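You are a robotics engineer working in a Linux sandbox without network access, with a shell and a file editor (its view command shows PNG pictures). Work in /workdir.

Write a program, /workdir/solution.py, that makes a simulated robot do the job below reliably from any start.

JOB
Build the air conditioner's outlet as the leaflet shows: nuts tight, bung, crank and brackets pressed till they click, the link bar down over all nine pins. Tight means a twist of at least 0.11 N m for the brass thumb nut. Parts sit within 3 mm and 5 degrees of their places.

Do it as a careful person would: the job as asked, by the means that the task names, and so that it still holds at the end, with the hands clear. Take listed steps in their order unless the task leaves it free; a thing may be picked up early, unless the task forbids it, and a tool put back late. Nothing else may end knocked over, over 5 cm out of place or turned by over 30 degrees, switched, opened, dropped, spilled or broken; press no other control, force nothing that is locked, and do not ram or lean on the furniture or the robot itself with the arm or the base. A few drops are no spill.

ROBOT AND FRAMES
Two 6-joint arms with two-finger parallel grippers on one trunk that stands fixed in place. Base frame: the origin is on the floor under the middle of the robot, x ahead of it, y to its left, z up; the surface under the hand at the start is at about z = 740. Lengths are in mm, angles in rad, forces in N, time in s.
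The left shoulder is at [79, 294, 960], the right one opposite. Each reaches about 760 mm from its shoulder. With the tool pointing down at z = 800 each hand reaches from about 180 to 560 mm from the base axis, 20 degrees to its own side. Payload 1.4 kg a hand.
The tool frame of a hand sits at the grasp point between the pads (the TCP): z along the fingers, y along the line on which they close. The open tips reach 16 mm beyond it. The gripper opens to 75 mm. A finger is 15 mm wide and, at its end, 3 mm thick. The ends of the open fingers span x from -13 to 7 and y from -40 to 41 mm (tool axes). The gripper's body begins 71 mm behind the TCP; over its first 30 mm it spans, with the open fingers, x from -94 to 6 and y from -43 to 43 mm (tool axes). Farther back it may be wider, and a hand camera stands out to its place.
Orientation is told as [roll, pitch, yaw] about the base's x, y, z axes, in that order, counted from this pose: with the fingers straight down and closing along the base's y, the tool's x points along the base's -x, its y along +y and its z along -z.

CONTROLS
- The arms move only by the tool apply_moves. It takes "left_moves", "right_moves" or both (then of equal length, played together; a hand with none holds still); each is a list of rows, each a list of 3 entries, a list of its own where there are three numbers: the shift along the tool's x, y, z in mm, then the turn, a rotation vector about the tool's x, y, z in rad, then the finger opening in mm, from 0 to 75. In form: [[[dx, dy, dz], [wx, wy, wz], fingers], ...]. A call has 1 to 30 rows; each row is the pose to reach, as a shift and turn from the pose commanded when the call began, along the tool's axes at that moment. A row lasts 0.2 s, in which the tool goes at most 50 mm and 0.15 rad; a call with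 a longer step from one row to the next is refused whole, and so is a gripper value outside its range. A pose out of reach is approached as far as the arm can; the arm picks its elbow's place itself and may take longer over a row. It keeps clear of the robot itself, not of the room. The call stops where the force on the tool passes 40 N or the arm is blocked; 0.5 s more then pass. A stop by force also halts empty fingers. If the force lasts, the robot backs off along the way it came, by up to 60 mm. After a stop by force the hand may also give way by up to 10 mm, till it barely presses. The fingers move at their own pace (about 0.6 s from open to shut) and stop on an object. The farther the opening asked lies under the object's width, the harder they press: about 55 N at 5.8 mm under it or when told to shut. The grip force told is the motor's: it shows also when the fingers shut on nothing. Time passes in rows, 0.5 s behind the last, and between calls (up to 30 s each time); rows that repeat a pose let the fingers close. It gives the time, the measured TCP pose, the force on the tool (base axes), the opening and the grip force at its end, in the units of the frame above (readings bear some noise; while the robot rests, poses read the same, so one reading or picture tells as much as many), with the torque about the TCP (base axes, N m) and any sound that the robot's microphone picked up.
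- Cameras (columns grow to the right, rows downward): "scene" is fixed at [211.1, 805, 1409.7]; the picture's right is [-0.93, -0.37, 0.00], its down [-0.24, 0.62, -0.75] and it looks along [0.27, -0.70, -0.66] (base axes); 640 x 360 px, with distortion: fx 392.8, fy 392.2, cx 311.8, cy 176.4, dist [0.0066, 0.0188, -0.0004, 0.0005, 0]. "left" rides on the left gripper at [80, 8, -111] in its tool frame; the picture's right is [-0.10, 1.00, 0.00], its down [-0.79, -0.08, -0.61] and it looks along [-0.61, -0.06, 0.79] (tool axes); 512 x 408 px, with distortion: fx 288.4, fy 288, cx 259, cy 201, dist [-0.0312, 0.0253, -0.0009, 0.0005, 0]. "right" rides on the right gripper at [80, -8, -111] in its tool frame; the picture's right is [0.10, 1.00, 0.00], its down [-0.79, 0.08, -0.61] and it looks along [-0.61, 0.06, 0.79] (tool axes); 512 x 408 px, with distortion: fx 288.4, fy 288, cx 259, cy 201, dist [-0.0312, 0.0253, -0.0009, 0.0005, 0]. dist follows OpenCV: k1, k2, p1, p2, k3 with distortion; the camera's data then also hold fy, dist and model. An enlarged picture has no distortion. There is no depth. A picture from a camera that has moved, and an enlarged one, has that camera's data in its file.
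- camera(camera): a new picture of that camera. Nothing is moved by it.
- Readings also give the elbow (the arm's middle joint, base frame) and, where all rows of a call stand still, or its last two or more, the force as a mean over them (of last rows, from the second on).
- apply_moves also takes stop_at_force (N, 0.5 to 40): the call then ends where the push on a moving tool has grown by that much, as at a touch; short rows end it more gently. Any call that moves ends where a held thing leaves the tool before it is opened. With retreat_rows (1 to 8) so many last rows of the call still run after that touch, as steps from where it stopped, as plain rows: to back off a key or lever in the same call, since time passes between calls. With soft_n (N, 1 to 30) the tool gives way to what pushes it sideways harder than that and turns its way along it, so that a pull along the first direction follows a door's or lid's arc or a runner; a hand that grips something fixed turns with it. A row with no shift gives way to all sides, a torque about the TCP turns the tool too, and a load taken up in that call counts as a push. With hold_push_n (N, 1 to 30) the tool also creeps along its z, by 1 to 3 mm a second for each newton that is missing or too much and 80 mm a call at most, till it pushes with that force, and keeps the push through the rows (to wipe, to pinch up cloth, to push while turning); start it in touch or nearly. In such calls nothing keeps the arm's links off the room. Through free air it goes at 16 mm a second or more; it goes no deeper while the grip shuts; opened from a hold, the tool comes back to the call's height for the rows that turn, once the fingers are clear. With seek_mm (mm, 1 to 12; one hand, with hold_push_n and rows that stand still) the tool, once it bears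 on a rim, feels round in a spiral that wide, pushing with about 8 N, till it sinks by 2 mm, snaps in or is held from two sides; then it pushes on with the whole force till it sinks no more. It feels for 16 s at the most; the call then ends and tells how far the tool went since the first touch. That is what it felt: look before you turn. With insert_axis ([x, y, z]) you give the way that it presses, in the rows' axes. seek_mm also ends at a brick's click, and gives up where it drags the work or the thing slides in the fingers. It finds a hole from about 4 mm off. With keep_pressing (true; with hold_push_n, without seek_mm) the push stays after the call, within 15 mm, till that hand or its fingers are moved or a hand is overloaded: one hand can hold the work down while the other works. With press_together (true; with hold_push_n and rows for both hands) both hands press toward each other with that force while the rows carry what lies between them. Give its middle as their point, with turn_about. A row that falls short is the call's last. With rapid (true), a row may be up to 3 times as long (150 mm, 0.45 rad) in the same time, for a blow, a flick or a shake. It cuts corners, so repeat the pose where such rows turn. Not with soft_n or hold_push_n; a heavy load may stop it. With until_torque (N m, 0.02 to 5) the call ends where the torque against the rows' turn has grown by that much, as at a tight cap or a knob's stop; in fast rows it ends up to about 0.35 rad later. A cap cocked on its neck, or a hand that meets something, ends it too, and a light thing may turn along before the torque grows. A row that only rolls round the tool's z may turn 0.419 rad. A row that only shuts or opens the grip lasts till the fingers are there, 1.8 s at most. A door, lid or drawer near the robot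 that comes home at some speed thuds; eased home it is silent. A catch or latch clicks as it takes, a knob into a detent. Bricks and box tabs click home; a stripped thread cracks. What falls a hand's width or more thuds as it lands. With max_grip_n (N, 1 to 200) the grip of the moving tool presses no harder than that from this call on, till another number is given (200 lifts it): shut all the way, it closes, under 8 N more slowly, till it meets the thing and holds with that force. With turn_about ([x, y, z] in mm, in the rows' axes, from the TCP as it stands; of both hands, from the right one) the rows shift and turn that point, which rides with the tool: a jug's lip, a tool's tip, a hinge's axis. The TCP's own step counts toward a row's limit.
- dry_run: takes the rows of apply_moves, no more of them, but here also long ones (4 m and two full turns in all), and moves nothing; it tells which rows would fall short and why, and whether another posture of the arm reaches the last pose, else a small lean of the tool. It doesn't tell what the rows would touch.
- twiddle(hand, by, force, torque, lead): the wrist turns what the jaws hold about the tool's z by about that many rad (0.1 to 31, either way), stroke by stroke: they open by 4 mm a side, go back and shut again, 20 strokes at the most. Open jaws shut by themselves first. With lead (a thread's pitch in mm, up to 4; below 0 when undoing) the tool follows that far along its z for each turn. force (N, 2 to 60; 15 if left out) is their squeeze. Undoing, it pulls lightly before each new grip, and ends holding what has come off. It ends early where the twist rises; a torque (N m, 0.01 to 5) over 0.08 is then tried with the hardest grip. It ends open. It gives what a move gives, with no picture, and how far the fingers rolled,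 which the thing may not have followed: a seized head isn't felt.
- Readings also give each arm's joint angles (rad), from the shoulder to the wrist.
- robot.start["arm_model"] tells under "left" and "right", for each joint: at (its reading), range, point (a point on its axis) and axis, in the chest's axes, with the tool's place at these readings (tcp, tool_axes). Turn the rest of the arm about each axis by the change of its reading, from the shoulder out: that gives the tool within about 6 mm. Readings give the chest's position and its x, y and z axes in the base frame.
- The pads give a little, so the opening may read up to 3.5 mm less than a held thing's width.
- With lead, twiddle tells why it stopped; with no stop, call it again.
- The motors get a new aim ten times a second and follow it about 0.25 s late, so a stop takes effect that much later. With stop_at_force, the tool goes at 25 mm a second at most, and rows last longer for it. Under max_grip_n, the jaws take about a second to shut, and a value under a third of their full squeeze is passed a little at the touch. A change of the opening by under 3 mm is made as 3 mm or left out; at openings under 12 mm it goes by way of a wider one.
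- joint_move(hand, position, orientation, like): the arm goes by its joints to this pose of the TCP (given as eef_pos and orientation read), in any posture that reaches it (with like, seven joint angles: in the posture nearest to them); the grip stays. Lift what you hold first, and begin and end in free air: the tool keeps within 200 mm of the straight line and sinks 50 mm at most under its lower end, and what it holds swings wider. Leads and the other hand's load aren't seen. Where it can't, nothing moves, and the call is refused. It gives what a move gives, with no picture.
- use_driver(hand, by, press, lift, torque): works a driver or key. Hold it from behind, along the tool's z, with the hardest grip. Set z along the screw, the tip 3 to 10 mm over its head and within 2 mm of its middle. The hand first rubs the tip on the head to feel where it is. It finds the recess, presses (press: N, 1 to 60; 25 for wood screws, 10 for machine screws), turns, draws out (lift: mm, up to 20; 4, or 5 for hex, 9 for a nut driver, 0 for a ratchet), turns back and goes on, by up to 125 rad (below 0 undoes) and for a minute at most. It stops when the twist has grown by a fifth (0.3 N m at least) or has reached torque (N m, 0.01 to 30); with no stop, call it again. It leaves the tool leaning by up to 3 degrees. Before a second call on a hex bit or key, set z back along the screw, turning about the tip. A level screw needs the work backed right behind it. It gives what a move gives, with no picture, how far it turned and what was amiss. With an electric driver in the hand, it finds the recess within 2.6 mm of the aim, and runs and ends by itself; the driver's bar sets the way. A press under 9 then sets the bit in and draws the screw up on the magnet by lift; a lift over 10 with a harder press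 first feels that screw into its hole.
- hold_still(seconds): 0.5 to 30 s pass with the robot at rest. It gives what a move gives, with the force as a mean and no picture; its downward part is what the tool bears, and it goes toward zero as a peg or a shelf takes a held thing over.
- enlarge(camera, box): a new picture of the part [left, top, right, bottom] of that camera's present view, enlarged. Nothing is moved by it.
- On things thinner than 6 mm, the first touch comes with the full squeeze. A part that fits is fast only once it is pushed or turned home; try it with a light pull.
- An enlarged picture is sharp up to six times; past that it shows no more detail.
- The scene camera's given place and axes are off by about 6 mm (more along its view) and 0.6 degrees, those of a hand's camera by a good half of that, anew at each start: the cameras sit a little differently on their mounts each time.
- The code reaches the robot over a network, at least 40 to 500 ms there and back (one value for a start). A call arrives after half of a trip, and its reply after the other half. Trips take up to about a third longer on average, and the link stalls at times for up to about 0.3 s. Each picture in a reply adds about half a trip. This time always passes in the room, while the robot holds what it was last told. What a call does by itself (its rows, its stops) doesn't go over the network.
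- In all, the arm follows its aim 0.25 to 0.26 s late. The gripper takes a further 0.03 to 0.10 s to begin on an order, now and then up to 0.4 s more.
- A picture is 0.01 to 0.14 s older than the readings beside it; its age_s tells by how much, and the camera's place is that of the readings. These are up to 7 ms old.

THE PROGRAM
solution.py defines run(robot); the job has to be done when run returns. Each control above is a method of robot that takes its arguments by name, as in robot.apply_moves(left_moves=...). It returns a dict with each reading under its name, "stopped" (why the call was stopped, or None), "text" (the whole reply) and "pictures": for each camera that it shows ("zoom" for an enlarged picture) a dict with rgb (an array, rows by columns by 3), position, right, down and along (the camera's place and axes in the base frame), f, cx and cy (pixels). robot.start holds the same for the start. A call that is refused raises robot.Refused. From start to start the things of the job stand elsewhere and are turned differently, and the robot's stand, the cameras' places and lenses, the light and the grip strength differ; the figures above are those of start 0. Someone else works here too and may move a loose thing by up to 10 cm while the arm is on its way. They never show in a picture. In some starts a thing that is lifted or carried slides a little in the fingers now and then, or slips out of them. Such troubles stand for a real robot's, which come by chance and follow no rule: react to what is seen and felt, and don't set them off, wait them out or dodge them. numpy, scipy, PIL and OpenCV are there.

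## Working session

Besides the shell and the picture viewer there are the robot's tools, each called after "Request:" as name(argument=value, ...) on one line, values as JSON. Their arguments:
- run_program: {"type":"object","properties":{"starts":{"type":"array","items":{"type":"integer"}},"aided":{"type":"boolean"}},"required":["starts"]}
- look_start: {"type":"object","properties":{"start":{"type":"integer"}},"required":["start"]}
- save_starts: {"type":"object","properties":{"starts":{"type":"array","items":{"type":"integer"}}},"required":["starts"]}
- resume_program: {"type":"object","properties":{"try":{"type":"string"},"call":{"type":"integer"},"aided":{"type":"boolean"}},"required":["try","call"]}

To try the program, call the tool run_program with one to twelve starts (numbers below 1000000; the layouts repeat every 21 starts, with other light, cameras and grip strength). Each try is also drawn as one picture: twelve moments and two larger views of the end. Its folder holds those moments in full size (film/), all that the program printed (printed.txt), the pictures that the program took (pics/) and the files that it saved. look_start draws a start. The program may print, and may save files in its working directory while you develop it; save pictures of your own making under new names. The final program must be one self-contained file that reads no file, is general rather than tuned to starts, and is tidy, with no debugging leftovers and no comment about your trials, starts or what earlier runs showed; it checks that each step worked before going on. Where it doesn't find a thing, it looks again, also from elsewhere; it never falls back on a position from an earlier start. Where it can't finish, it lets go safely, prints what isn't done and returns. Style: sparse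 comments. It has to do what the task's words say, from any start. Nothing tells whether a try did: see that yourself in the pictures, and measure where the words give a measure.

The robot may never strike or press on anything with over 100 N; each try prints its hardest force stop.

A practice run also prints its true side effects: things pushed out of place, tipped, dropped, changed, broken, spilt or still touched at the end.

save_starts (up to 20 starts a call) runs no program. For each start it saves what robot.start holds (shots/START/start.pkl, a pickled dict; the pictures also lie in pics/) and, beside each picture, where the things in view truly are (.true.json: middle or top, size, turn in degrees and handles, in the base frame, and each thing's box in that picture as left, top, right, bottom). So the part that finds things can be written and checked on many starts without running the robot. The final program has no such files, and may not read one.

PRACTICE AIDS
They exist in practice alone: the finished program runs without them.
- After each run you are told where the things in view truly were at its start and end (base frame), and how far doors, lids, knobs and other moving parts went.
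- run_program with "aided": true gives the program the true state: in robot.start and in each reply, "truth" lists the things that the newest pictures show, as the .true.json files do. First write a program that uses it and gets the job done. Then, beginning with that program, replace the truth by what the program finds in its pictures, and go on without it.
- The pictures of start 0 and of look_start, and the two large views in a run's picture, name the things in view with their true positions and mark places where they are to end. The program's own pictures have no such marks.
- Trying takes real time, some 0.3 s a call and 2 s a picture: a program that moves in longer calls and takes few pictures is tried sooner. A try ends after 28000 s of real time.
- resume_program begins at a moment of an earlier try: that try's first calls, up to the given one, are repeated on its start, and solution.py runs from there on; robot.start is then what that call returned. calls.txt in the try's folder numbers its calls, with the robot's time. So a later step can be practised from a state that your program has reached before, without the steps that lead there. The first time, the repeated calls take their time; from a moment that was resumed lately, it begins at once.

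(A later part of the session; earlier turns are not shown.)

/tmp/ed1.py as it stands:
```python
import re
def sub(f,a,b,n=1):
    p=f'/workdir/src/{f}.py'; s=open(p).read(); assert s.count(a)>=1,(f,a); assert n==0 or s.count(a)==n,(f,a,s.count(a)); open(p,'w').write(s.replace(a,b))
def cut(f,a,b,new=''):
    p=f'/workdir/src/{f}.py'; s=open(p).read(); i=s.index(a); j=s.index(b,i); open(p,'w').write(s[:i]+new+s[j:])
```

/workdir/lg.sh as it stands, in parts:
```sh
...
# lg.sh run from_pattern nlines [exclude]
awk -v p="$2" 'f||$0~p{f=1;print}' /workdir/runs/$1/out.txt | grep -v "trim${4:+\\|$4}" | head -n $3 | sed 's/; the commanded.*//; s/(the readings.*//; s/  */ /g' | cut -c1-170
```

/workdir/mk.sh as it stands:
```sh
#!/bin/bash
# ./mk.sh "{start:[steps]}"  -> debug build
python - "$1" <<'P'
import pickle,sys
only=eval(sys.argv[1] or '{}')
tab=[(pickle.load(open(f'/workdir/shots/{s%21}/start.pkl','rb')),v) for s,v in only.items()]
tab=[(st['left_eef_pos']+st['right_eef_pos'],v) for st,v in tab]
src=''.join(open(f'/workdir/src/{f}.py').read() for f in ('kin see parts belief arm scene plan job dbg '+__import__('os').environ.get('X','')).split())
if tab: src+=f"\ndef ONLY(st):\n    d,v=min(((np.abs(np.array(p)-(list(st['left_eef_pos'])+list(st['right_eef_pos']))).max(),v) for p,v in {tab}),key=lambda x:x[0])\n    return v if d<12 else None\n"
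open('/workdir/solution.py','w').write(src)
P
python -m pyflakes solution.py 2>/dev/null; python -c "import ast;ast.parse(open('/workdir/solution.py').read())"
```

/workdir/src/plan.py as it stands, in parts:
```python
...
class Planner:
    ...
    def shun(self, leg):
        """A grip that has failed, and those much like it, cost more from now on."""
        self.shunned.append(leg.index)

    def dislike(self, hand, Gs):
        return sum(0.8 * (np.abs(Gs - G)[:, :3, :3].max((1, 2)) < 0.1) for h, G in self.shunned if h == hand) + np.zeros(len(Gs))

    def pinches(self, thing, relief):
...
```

```bash
cd /workdir; grep -c "robot's body" runs/02[5-8]_start*/out.txt runs/032_start*/out.txt | grep -v ':0'; grep -n 'BEAM' src/parts.py; grep -h "out of reach" runs/028_start*/out.txt runs/032_start*/out.txt | sed 's/.*approached as far as the arm can//' | cut -c1-70 | sed 's/[0-9.]\+/N/g' | sort | uniq -c; sed -n '196,226p' runs/032_start86/out.txt | grep -v trim | sed 's/; the commanded.*//; s/(the readings.*//; s/  */ /g' | cut -c1-170; grep -n -B12 -A12 'passed its limit' runs/032_start86/out.txt | grep -v trim | sed 's/; the commanded.*//; s/(the readings.*//; s/  */ /g' | cut -c1-170
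```

```text
runs/026_start47/out.txt:2
runs/032_start89/out.txt:5
113:BEAM = Shape([block(-80, 165, y, y + 43, 793, 853) for y in range(-430, 430, 43)], step=500)
      1 : row N (row N: the arm can't take that pose from this posture; short 
      5 : row N (row N: the arm would meet the robot's body; short by N mm a
 324 c174 v71 see base 0.96/133 s0 [-0.5 -0.3 -1. -0.3 0.5 0. ] 
 324 c174 v71 held motor 0.85/104 s0 [ 0.1 0. 0. 0. 0.2 -0.2] 
 324 c174 at [-0.9 0.3 9.5] [ 0.3 -0.2 0.1] F [ 6.1 -0.3 -1.8]
 324 c174 misfit [0.9 9.8]
 327 c175 placed F [ 1.5 0.4 -0.4]
 327 c175 release w 26.0
 330 c178 v72 see base 0.99/131 s1 [ 0.4 -0.6 -0.1 -0. 0.1 -0.2] 
 330 c179 v73 see base 0.93/119 s2 [-0.1 -0.3 -0.4 -0.1 0.1 0. ] 
 330 c179 v73 see motor 0.94/105 s1 [ 0.8 0.4 0.5 -1.1 0.3 -0.4] 
 330 c179 measure motor [157.6 13.7 4.2] [-0.2 -0.9 -0.4] ray [-1.5 0.2 9.9] base [614.1 5.2] -92.4
 330 c179 misfit [0.9 0.5]
 330 c179 misfit [0.9 0.5]
 330 c179 FITTED motor base [614.1 5.2 739.6] y-92 t0
 330 c179 FIT nut [132. 13. 23.3] cpu153
 337 c182 v74 see parts block 1.00/110 s2 [ 1.2 0.6 1. 0.1 -0.1 -0.1] 
 337 c183 v75 see nut 0.94/87 s1 [ 0. 0. 0. -0.1 0.7 -0.1] 
 337 c183 examine nut True [ 427.3 -231.8 740. ] y-0 t0 w1.46
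 337 c183 carry nut right w19.8 cost5.0 from [ 427.4 -237.2 761.1] y-90 t30 to [ 616.3 -125.6 783.9] y163 t30 base
 342 c185 v76 see nut 0.95/47 s1 [ 1.1 -1.1 0.3 -0.1 -0. -0.1] 
 344 c187 v77 see nut 1.00/44 s0 [ 0.4 -0.1 0.2 -0.1 0.1 -0. ] 
 347 c189 v78 see nut 0.96/58 s2 [ 0.4 -0.8 0.2 -0.2 -0. -0. ] 
 351 c193 v79 held nut 0.98/89 s2 [ 0.8 -0. -1.5 0.7 0.3 1.6] 
 351 c193 picked inhand [0.3 0.1 0. 0.7 0.3 1.5]
 351 c193 place w 18.5 58.1
 357 c196 v80 see base 0.96/201 s3 [-2.7 0.4 -0. 0.1 0.2 -0.2] 
 357 c197 v81 see base 0.92/184 s2 [-0. 0.1 0.1 0.1 -0. -0.1] 
 357 c197 v81 held nut 0.99/43 s0 [-0.2 0. 0.2 0.3 0.2 0. ] 
250- 375 c210 measure nut [132.3 13.2 28.8] [-0.4 -0.6 -0. ] ray [ 8.2 -1.4 5.5] base [615.8 5.9] -92.7
252- 378 c212 v88 see base 0.92/197 s3 [1.6 0.3 0.1 0.1 0.1 0.1] 
253- 378 c213 v89 see base 0.84/112 s2 [-0.1 -0.4 0.1 -0.1 -0. -0. ] 
254- 378 c213 v89 see nut 0.97/94 s0 [ 0.4 -0.4 0.3 -0.7 0.4 -0. ] 
255- 378 c213 measure nut [132.2 13.4 29. ] [-0.3 -0.6 -0. ] ray [ 8.9 -1.2 4.4] base [617.5 6. ] -92.5
256- 387 c215 turn {'until_torque': 0.09} True 18 F [-7.2 -2.7 1.9] M [-0.07, 0.02, 0.09] w 18.6 16.0 yaw-41
258- 394 c219 v90 see base 0.93/208 s10 [-1.5 1. -0.3 0. 0.2 -1.4] 
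259- 394 c220 v91 see base 0.85/144 s2 [ 0.1 0.3 -0.1 0. -0. 0.1] 
260- 394 c220 v91 see nut 0.98/81 s0 [ 0.2 -0.5 0.2 -0.7 -0. 0. ] 
261- 394 c220 measure nut [132.3 13.2 28.8] [ 0.1 -0.6 0. ] ray [ 8.9 -0.6 4.5] base [616.6 7.1] -93.8
262: 398 c222 ! r F [8.8 1.4 0.6] M [-0.07, 0.06, -0.05] z815.5 w 28.6 stopped in row 6 (right hand): the force on the tool passed its limit at 40 N 
264- 401 c225 v92 see base 0.93/183 s6 [-0.2 -0.5 1.3 0. -0.1 -0.1] 
265- 401 c226 v93 see base 0.91/143 s1 [ 0.2 0.3 0.2 -0. -0. 0. ] 
266- 401 c226 v93 see nut 0.95/90 s0 [ 0.2 -0.7 0.3 -0.8 0.4 0.1] 
267- 401 c226 measure nut [132.4 13.2 29. ] [-0.3 -0.7 0. ] ray [ 8.3 -0.9 5.5] base [616. 6.7] -93.9
269- 404 c228 v94 see base 0.92/212 s6 [-3.5 -1.4 -0.1 -0. 0.2 -0. ] 
270- 404 c229 v95 see base 0.86/150 s1 [ 0. 0.2 -0.1 -0. -0. 0.1] 
271- 404 c229 v95 see nut 0.99/94 s0 [ 0.1 -0.5 -0. -0.8 0.2 0. ] 
272- 404 c229 measure nut [132.3 13.1 28.9] [-0.1 -0.6 -0. ] ray [ 8.9 -0.8 4.4] base [613. 5.5] -93.9
273- 416 c232 turn {'until_torque': 0.09} True 18 F [-8.9 -5.9 -1.8] M [0.05, 0.01, 0.06] w 17.9 17.3 yaw-40
```

```bash
cd /workdir; f(){ sed -n "$2p" runs/$1/out.txt | grep -v "trim${3:+\\|$3}" | sed 's/; the commanded.*//; s/(the readings.*//; s/  */ /g' | cut -c1-150; }; f 032_start75 796,830 'see base'; echo; f 032_start75 985,1150 'see base\|see vane\|measure vane\|held link\|misfit'
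```

```text
1616 c765 carry vane left w46.4 cost8.5 from [640.6 449.8 775.8] y167 t40 to [530.8 67.6 780.1] y92 t40 base
1624 c768 v271 see vane 0.68/163 s6 [ 3.3 2.1 1.2 0.1 -0.5 0.5] 
1627 c770 v272 see vane 0.70/150 s3 [-0.3 -0. -1. 0. -0.1 0.3] 
1632 c772 v273 see vane 0.86/175 s2 [-1.4 0.4 -0.3 0.2 0.7 0.1] 
1640 c777 v274 held vane 0.59/125 s6 [ 0.9 0.1 -3.1 0.2 1.8 0.3] 
1640 c777 picked inhand [-0.5 -0. -1.4 0.1 1.6 -0. ]
1640 c777 place w 45.5 49.9
1640 c777 put_back
1640 c777 refuges [('[284.3 375.4 745. ] y89 t0', 10, np.float64(3.8)), ('[322.4 396. 755. ] y90 t0', 0, np.float64(12.7))]
1640 c777 place w 45.5 49.9
1648 c780 v275 see vane block 0.98/145 s5 [-2.1 -0.5 -1.6 -0.1 0.5 0.1] 
1648 c781 v276 see vane block 0.97/138 s1 [0.1 0. 0. 0. 0.1 0.1] 
1648 c781 v276 held vane 0.80/79 s0 [-0.2 0. 0.1 -0. -0. 0.1] 
1648 c781 at [ 2.5 0.5 34.7] [ 0. -0.4 -0. ] F [0.2 0.1 1.9]
1652 c783 v277 see vane block 0.95/98 s3 [-0.5 0.8 -0.1 -0.1 0.1 0.1] 
1652 c783 v277 held vane 0.81/91 s0 [ 0.1 0. -0.1 0. 0.2 0.1] 
1652 c783 at [ 0.8 0.6 13. ] [-0.2 -0.4 -0.2] F [-0.1 -0.5 1. ]
1652 c783 misfit [ 1. 13.1]
1655 c785 v278 see vane block 0.95/77 s0 [ 0.1 0.6 -0.7 0.1 0. -0.1] 
1655 c785 v278 held vane 0.72/97 s0 [ 0.1 0. -0.1 0.1 0.3 0.1] 
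1655 c785 at [0.1 0.1 5.4] [-0.3 -0.3 -0.5] F [-0.4 0.4 0.6]
1655 c785 misfit [0.8 6.1]
1658 c786 placed F [-0.2 0.6 1.1]
1658 c786 release w 45.5
1662 c788 PRINT again: the vane does not get to its place as it is held
1667 c791 v279 see vane block 0.83/141 s5 [-1. 1.3 1.1 0.2 -0. 0. ] 
1667 c792 v280 see vane 0.79/138 s0 [-1.2 -0.5 0.7 -0.2 0.1 -0.2] 
1667 c792 carry vane left w46.2 cost6.0 from [285.3 370.6 780.2] y94 t10 to [530.7 64. 779.6] y-88 t10 base
1676 c795 v281 see vane 0.84/144 s1 [-1.2 0.3 0.2 -0. 0.1 0.3] 

1923 c924 carry vane left w2.5 cost3.3 from [362.9 381.9 795.1] y90 t20 to [521.5 142.3 794.5] y178 t20 base
1944 c935 v335 held vane 0.76/61 s0 [-0.1 0.1 -0.5 0.1 -0.3 0.2] 
1944 c935 picked inhand [ 0.2 0. -0.1 0.1 -0.4 0.1]
1944 c935 place w 1.8 50.3
1951 c939 v337 held vane 0.61/46 s0 [ 0. -0. -0. -0. -0. 0.1] 
1951 c939 at [-1. -0.4 35. ] [ 0.2 -0.1 0.3] F [-3.6 1.3 0.1]
1955 c941 v338 held vane 0.48/49 s0 [-0.1 -0.1 0.1 0.2 0.1 -0.3] BAD
1955 c941 at [ 1.2 0.2 13.5] [ 0.3 -0.2 0. ] F [-2.3 1.4 -0.4]
1959 c943 v339 held vane 0.58/51 s0 [-0.1 -0.1 0.2 0.1 0.2 -0. ] 
1959 c943 at [0.8 0.2 5.8] [-0.1 -0.1 0. ] F [-3.5 -0.2 0.1]
1962 c944 placed F [-1.8 0.7 0.3]
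1962 c944 release w 1.8
1965 c948 FITTED vane base [514.1 118.3 739.5] y-93 t0
2000 c970 FIT link bar [-13.5 30. 60.8] cpu238
2008 c973 v358 see link bar 0.67/162 s3 [ 0.8 -1.9 -0.7 0.2 -1.1 -0.1] BAD
2013 c975 v359 see link bar 0.94/230 s4 [ 0.1 -2. -1.1 0.2 -1.5 -0. ] 
2018 c978 sort_out [326. 106. 758.5] y-94 t0
2018 c978 v360 see link bar 0.71/162 s4 [ 0.5 1.5 -0.1 0. -0.3 0. ] 
2018 c978 sorted [326. 106.4 758.5] y-94 t0
2018 c978 carry link bar left w14.0 cost7.8 from [328.4 141.4 772.2] y-94 t25 to [546. 165. 814.1] y-93 t25 base
2027 c981 v361 see link bar 1.00/134 s7 [ 2.2 1.3 -0.4 0.2 -0.3 0.1] 
2030 c983 v362 see link bar 1.00/126 s2 [ 0.5 0.1 -0.2 0. -0.1 -0.1] 
2033 c985 v363 see link bar 0.98/127 s2 [ 0.7 0.2 -0.2 0. -0.1 0. ] 
2039 c989 picked inhand [-0.2 0.1 0.1 0.4 -0.1 -0. ]
2039 c989 place w 13.3 49.6
2044 c993 at [-8.2 0.5 38.1] [ 0.1 -0.7 -0.3] F [0.5 0.3 1.1]
2044 c993 put_back
2044 c993 refuges [('[326. 106.4 758.5] y-94 t0', 0, np.float64(3.8)), ('[326. 106.4 758.5] y86 t0', 0, np.float64(5.3))]
2044 c993 place w 13.3 50.2
2050 c994 ! l F [-2.6 1.2 -0.5] M [0.0, 0.02, 0.0] z816.7 w 0.0 stopped in row 11 (left hand): the held thing left the tool
2050 c994 forget link bar [323. 109. 802.6] y-94 t0
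2052 c995 PRINT again: the link bar does not go in
```

```bash
cd /workdir; f(){ sed -n "$2p" runs/$1/out.txt | grep -v "trim${3:+\\|$3}" | sed 's/; the commanded.*//; s/(the readings.*//; s/  */ /g' | cut -c1-150; }; f 032_start75 1082,1093; f 032_start75 1099,1260 'see base\|see vane\|measure vane\|held link\|misfit\|see link' | head -50; cat t_why.py | head -40
```

```text
2030 c983 v362 see link bar 1.00/126 s2 [ 0.5 0.1 -0.2 0. -0.1 -0.1] 
2033 c985 v363 see link bar 0.98/127 s2 [ 0.7 0.2 -0.2 0. -0.1 0. ] 
2039 c989 v364 held link bar 0.93/84 s0 [ 0.1 -0. 0.1 -0. 0.2 -0.1] 
2039 c989 picked inhand [-0.2 0.1 0.1 0.4 -0.1 -0. ]
2039 c989 place w 13.3 49.6
2044 c992 v365 see base 0.90/106 s3 [10.5 0.5 0.9 -0. 0. 0.3] 
2044 c993 v366 see base 0.94/101 s1 [0.2 0. 0.3 0. 0. 0. ] 
2044 c993 v366 held link bar 0.91/84 s0 [-0. 0.1 -0. -0. 0.1 0.1] 
2044 c993 at [-8.2 0.5 38.1] [ 0.1 -0.7 -0.3] F [0.5 0.3 1.1]
2044 c993 put_back
2096 c1019 search link bar
2123 c1029 sort_out [288.3 122.3 738.7] y-94 t1
2123 c1029 sorted [288.3 122.3 738.7] y-94 t1
2123 c1029 shortfall 6
2123 c1029 haul 14 ('right', '[461.5 -73.8 764.3] y177 t25', np.float64(18.0))
2127 c1030 ! r F [ 1.2 -0.6 -0.1] M [0.05, 0.01, -0.01] z814.5 w 32.0
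2130 c1031 ! r F [-4. -3.3 1.7] M [0.02, 0.06, -0.03] z823.1 w 32.0
2131 c1032 ! r F [-0.8 -1. 0. ] M [0.03, 0.02, 0.03] z809.4 w 32.0
2135 c1034 ! r F [ 1.2 1. -0.2] M [0.04, 0.02, 0.02] z781.0 w 32.0
2138 c1036 ! r F [0.5 0.5 0.8] M [0.05, -0.01, 0.02] z765.1 w 32.0
2141 c1037 ! r F [-3.6 -2.1 1. ] M [0.03, 0.0, 0.01] z762.6 w 32.0
2142 c1038 ! r F [ 1.7 -0.1 0.3] M [-0.01, 0.0, 0.02] z763.3 w 32.0
2144 c1039 ! r F [-2.5 -2.9 0.7] M [0.16, -0.13, 0.07] z763.2 w 17.5
2146 c1040 ! r F [ 3.7 2.4 -0.2] M [-0.03, 0.12, -0.1] z763.4 w 17.5
2148 c1041 ! r F [ 0.1 -0.4 -0.8] M [0.07, -0.01, -0.11] z763.3 w 17.5
2150 c1042 ! r F [-1.6 -2.2 0.2] M [0.08, -0.18, 0.05] z763.0 w 17.5
2151 c1043 ! r F [-1.4 -1.6 0.9] M [0.01, 0.01, 0.01] z762.5 w 32.6
2154 c1044 ! r F [ 0. -0.3 -0.5] M [0.08, 0.0, 0.01] z805.2 w 32.6
2154 c1045 forget rack [372. 104.8 740.1] y-94 t0
2154 c1045 forget link bar [288.1 122.4 738.8] y-94 t1
2154 c1045 forget louvre [399.2 102.7 760. ] y86 t2
2236 c1087 thing base [503.9 118.9 739.6] y-94 t0 w0.94
2236 c1087 thing vane block [402.6 397.8 740. ] y-0 t0 w0.78
2236 c1087 thing parts block [ 398.5 -191.6 739.9] y-1 t0 w0.96
2236 c1087 thing leaflet [632.1 122.5 745.3] y-92 t1 w0.92
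2236 c1087 thing vane [510.2 23.3 744.5] y-94 t0 w1.35
2236 c1087 thing vane [524.1 223.1 744.6] y-94 t0 w1.37
2236 c1087 thing vane [515.7 102.6 744.7] y-94 t0 w1.42
2236 c1087 thing vane [529.8 302.4 745. ] y-94 t0 w0.97
2236 c1087 thing vane [513.3 63.3 744.7] y-94 t0 w1.40
2236 c1087 thing vane [520.8 183.6 745.1] y-94 t0 w1.22
2236 c1087 thing vane [526.4 262.9 745.1] y-94 t0 w1.37
2236 c1087 thing motor [506.4 -40.1 744.3] y-95 t0 w0.00
2236 c1087 thing bracket [ 267.7 -279. 745.9] y91 t90 w1.37
2236 c1087 thing bracket [ 243.8 -117.6 745.9] y-117 t90 w1.32
2236 c1087 thing nut [504.3 -65.6 763.5] y-94 t0 w1.48
2236 c1087 thing nut [507.8 -13.7 763.6] y-94 t0 w1.50
2236 c1087 thing crank [506.2 -40.1 765.5] y-93 t0 w1.44
2236 c1087 thing bung [547.3 135.9 745.2] y101 t0 w1.52
2236 c1087 thing vane [518. 142.7 744.9] y-94 t0 w1.40
2236 c1087 thing louvre [398.8 103.9 760.2] y86 t2 w0.95
2236 c1087 thing link bar [287.2 119.1 741.7] y-94 t1 w0.89
2236 c1087 thing rack [376.3 104.9 739.9] y86 t0 w0.79
2270 c1093 sort_out [287.9 117.6 740.6] y-94 t1
2270 c1093 sorted [287.8 118.6 740.6] y-94 t1
2270 c1093 carry link bar left w14.0 cost6.1 from [290.1 156.5 759.4] y-94 t15 to [537.3 168.2 819.3] y-94 t15 base
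2290 c1104 picked inhand [ 0.3 0.1 0. 0.1 -0.1 0. ]
2290 c1104 place w 13.1 50.0
2296 c1108 at [-4.6 1.2 35.9] [0.1 0.6 0.5] F [3.8 0.1 0.5]
2300 c1110 at [-0.6 0. 13.7] [0.1 0.1 0.1] F [-6.7 1.2 -1.3]
from t_plan import *
K={k.name:k for k in KINDS}
def dump(f):
    x,things,bare,strange,outline,goal=pickle.load(open(f,'rb')); B=Belief(startof(runof(0))); B.x=x; S=Scene(B); S.bare,S.strange,S.outline=bare,strange,outline
    for n,T,seat,it in things:
        t=Thing(K[n],T); t.seat=seat; S.things.append(t)
        if it: thing=t
        if seat is None and (it or t.kind not in SMALL): B.put(t,T,(1,)*6)
    S.base=S.all(BASE)[0]; return S,thing,goal
def why(P,t,T):
    rel=P.relief(t); g=P.grips(t.kind); like=likenesses(t.kind); out=[]
    for hand in SIDE:
        if shoulder_distance(hand,T[:3,3])>800: continue
        Ts,cl,w=[],[],[]
        for Sm in like:
            c=g.clear(T@Sm); k=c<np.inf; Ts+=list(T@Sm@g.G[k]); cl+=list(c[k]); w+=list(g.width[k])
        Ts,cl,w=map(np.array,(Ts,cl,w))
        if not len(Ts): out.append('noclear'); continue
        e=P.reach(hand,Ts); r=np.minimum(rel.room(Ts,cl+4.5),rel.room(Ts,w)); a=P.allowed(hand,Ts,cl+14)
        out.append('%s r%.0f n%d reach%d room%d both%d allowed%d bestroom%.1f bestease%.2f'%(hand[0],shoulder_distance(hand,T[:3,3]),len(Ts),(e>.045).sum(),(r>0).sum(),((e>.045)&(r>0)).sum(),((e>.045)&(r>0)&a).sum(),r[e>.045].max(initial=-99),e[r>0].max(initial=-9)))
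    return ' | '.join(out)
def pic(P,t,T,name,half=150):
    rel=P.relief(t); h=np.clip((rel.height-TABLE)*4+40,0,255).astype(np.uint8); im=cv2.cvtColor(h,cv2.COLOR_GRAY2BGR); im[~P.spread(rel,P.scene.table())&(h==40)]=(60,0,0)
    for r in t.kind.shape.solids: cv2.polylines(im,[cv2.convexHull(np.int32((apply(T,np.vstack(r))[:,:2]-rel.low)[:,::-1]))],True,(0,0,255),1)
    for hd in SIDE: cv2.line(im,tuple(np.int32(root(hd)[:2]-rel.low)[::-1].tolist()),tuple(np.int32(T[:2,3]-rel.low)[::-1].tolist()),(0,120,0),1)
    i,j=np.int32(T[:2,3]-rel.low); im=np.pad(im,((200,200),(200,200),(0,0)))[200+i-half:200+i+half,200+j-half:200+j+half][::-1,::-1].copy(); cv2.putText(im,name,(2,12),0,.45,(0,255,255),1); return im
if __name__=='__main__':
    ims=[]
    for s,k,p in ((2,BRACKET,(773,-267)),(3,BRACKET,(764,-384)),(7,CRANK,(605,-376)),(10,NUT,(226,-405)),(11,CRANK,(319,-305)),(14,BRACKET,(642,80)),(17,NUT,(438,-233)),(19,BRACKET,(652,7))):
        S=scene(s); P=Planner(S); P.grips=GR.get; t=min(S.all(k),key=lambda t:np.linalg.norm(t.T[:2,3]-p)); T=upright(k,t.T); print(s,k.name,T[:3,3].round(),T[2,:3].round(1),why(P,t,T)); ims.append(pic(P,t,T,f'{s} {k.name}'))
    for f in ('20/nogrip54','29/nogrip260','26/nogrip891','37/nogrip728'):
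        S,t,g=dump(f'runs/024_start{f}.pkl'); P=Planner(S); P.grips=GR.get; T=upright(t.kind,t.T); print(f,t.kind.name,T[:3,3].round(),T[2,:3].round(1),why(P,t,T),'\n    goal',why(P,t,S.base.T@g)); ims.append(pic(P,t,T,f))
    cv2.imwrite('v/a.jpg',np.vstack([np.hstack(ims[i:i+4]) for i in range(0,12,4)]))
```

```bash
cd /workdir; for s in 86 82 77 79; do echo "== $s"; awk '/FIT link bar/{exit} /measure vane/{a[n++]=$0} END{for(i=n-8;i<n;i++) print a[i]}' runs/032_start$s/out.txt | sed 's/  */ /g; s/ray.*//' | cut -d' ' -f4- | awk '{printf "%s | ", $0} END{print ""}' | sed 's/measure vane//g; s/vane //g'; grep 'measure link\|measure crank' runs/032_start$s/out.txt | sed 's/  */ /g; s/ray.*//'; done; sed -n '29,60p' src/parts.py
```

```text
== 86
[-63.9 13.8 4.8] [-0.3 0. 0.3]  | [-104.6 13.2 5. ] [-0.2 0.1 0.3]  | [-145.5 13. 5.1] [-0. 0. -0.3]  | [-184.7 12.6 5.3] [ 0.4 0.1 -0.2]  | [94.8 12.9 5. ] [-0.5 -0. -1. ]  | [54.9 13.2 4.9] [ 0.1 -0.1 -0. ]  | [14.9 13. 5.3] [-0.3 -0.1 -0. ]  | [-25.9 13. 5. ] [-0.4 0.1 0.4]  | 
1264 c674 measure crank [157.2 13.9 26.3] [-0.1 -0.3 -1. ] 
1948 c1111 measure link bar [-14.2 30.9 61. ] [ 0.9 -0. -0.1] 
2289 c1314 measure link bar [-14.5 31. 60.9] [ 0.5 0.1 -0.1] 
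== 82
[-64.6 12.8 5.2] [-0.2 0.1 0. ]  | [-105. 12.8 5.2] [-0.4 0.1 0.1]  | [-145.1 13.2 4.9] [-0.4 0.2 -0.2]  | [-185.1 13.2 4.2] [-0.8 0. 0. ]  | [95.2 13. 5.2] [-0.1 -0.2 -0.3]  | [55. 12.7 5.1] [-0.4 0. -0.1]  | [15.4 13. 5.2] [-0.3 0.1 -0.1]  | [-24.7 13. 5.4] [ 0. -0. 0.1]  | 
1347 c651 measure crank [158.6 13.4 26.4] [ 0.2 -0.2 -0.2] 
1917 c981 measure link bar [-14.5 30.6 62.4] [0.3 0.2 0. ] 
2305 c1192 measure link bar [-14.1 30.4 62. ] [ 0.5 -0.1 -0.1] 
== 77
[-65.9 12.9 5.9] [0.1 0.1 0.1]  | [-105.3 13.2 5.1] [-0.3 0.2 -0.1]  | [-145.1 12.5 5.4] [ 0.1 0.1 -0.1]  | [-185.5 13.3 5.3] [-0.2 0.1 0.1]  | [95.2 12.7 5.3] [ 0.2 -0.1 -0.1]  | [55.3 12.4 5.6] [ 1.2 -0. -0.3]  | [15.3 12.9 5.1] [-0.1 -0. 0.3]  | [-25. 13.5 4.6] [-0.5 -0.1 0.2]  | 
1501 c683 measure crank [157.7 13.3 26.2] [-0. -0.2 -0.2] 
2069 c989 measure link bar [-13.7 30.6 61.6] [ 1.1 -0. -0.1] 
2444 c1184 measure link bar [-14. 30.9 61.3] [0.8 0.1 0.1] 
== 79
[-65.7 12.8 5. ] [-0.1 -0.1 0.1]  | [-105.5 12.8 5.1] [-0.1 -0. 0.2]  | [-145.5 13. 5. ] [-0.1 0.2 0.3]  | [-185.1 13.4 4.6] [-0.4 -0. -0.2]  | [95.2 12.6 5.3] [ 0.2 -0.2 -0.1]  | [55.1 12.5 5.3] [ 0.1 -0.1 -0. ]  | [15.1 13.3 5.1] [-0.4 -0. -0.4]  | [-25.1 12.7 5.2] [ 0.3 0. -1.1]  | 
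1188 c500 measure crank [157.9 13.2 26.3] [ 0.1 -0.1 -0.4] 
1854 c823 measure link bar [-14.3 30.4 62.2] [-0.1 0.1 -0.1] 
2327 c1034 measure link bar [-13.8 30.4 61.8] [ 0.3 -0.2 -0.2] 
def vane_shape():
    blade = np.array([[21.3, 12.1], [21.3, 55.6], [1.9, 55.6], [-22.8, 43.7], [-24.85, 39.5], [-24.85, 19.2],
                      [-19.9, 12.1]])
    return Shape([turned([(2.7, 0), (3.88, 1.3), (3.88, 9.85)]), rod(9, 9.85, 11.85), moved(ACROSS, slab(blade, -1.24, 1.24)),
                  rod(4.6, 52.4, 55.8, (0, 17)), turned([(2.18, 55.8), (2.18, 64.1), (0.5, 67)], (0, 17))], step=1.2)


def crank_shape():
    return Shape([rod(6.5, 0, 35), block(-4.7, 4.7, 0, 21.6, 29.2, 34.99, 4),
                  turned([(2.2, 35), (2.2, 43), (0.6, 46)], (0, 17))], step=1)


def bracket_shape():
    tenon = [level(oblong(d - 4, 4 - d, d - 10, 10 - d), z) for d, z in ((1.35, 0), (0, 1.3), (0, 10.25))]
    prongs = [[level(oblong(d - 5.9, 5.9 - d, y + d - 4.8, y + 4.8 - d), z) for d, z in ((0, 22.2), (0, 32.9), (2.1, 35))]
              for y in (10.2, -10.2)]
    return Shape([tenon, block(-5.9, 5.9, -15, 15, 10.25, 22.2)] + prongs, step=1)


def motor_shape():
    round_end, square_end = oblong(-33, 33, -7, 7, 6), oblong(-33, 33, -7, 7, 3.5)
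    plate = np.vstack([round_end[:5], square_end[5:15], round_end[15:]])
    return Shape([turned([(13.3, 0), (14.1, 1.1), (14.1, 19.4)]), slab(plate, 19.0, 19.4),
                  turned([(2.41, 19.4), (2.41, 30.6), (1.9, 31.1)])],
                 [level(circle(3.17, 16, (x, 0)), 19.4) for x in (-26, 26)], step=1)


def bung_shape():
    return Shape([turned([(3.9, 0), (4.95, 1.1), (4.95, 7.5)]), turned([(8.5, 7.5), (8.5, 17.6), (7.5, 18.6)])], step=1)


def nut_shape():
```

```bash
cd /workdir; cat > /tmp/e.py <<'E'
exec(open('/tmp/ed1.py').read())
sub('plan','''        return sum(0.8 * (np.abs(Gs - G)[:, :3, :3].max((1, 2)) < 0.1) for h, G in self.shunned if h == hand) + np.zeros(len(Gs))
''','''        return sum((np.abs(Gs - G)[:, :3, :3].max((1, 2)) < 0.1 for h, G in self.shunned if h == hand), np.zeros(len(Gs))) ** 2
''')
sub('plan','''cost more from now on.''','''cost more from now on, and far more after each further failure.''')
E
python /tmp/e.py; ./mk.sh ""; rm -rf src_035; cp -r src src_035; timeout 400 python mock.py 0 "[1,2]" | tail -3; grep -c Traceback /tmp/mock0/out.txt; grep 'until_torque.: 0.18\|PRINT' /tmp/mock0/out.txt | head -5 | cut -c1-150; ./mk.sh ""
```

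```text
not done: bracket
not done: bracket
not done: louvre
0
 342 c206    turn {'until_torque': 0.18} True 9 F [0. 0. 0.] M [0, 0, 0] w 18.235027635956072 0 yaw-15
 379 c240 PRINT again: the fingers did not close on the nut
 409 c270 PRINT again: the fingers did not close on the nut
 438 c300 PRINT again: the fingers did not close on the nut
 467 c330 PRINT again: the fingers did not close on the nut
```

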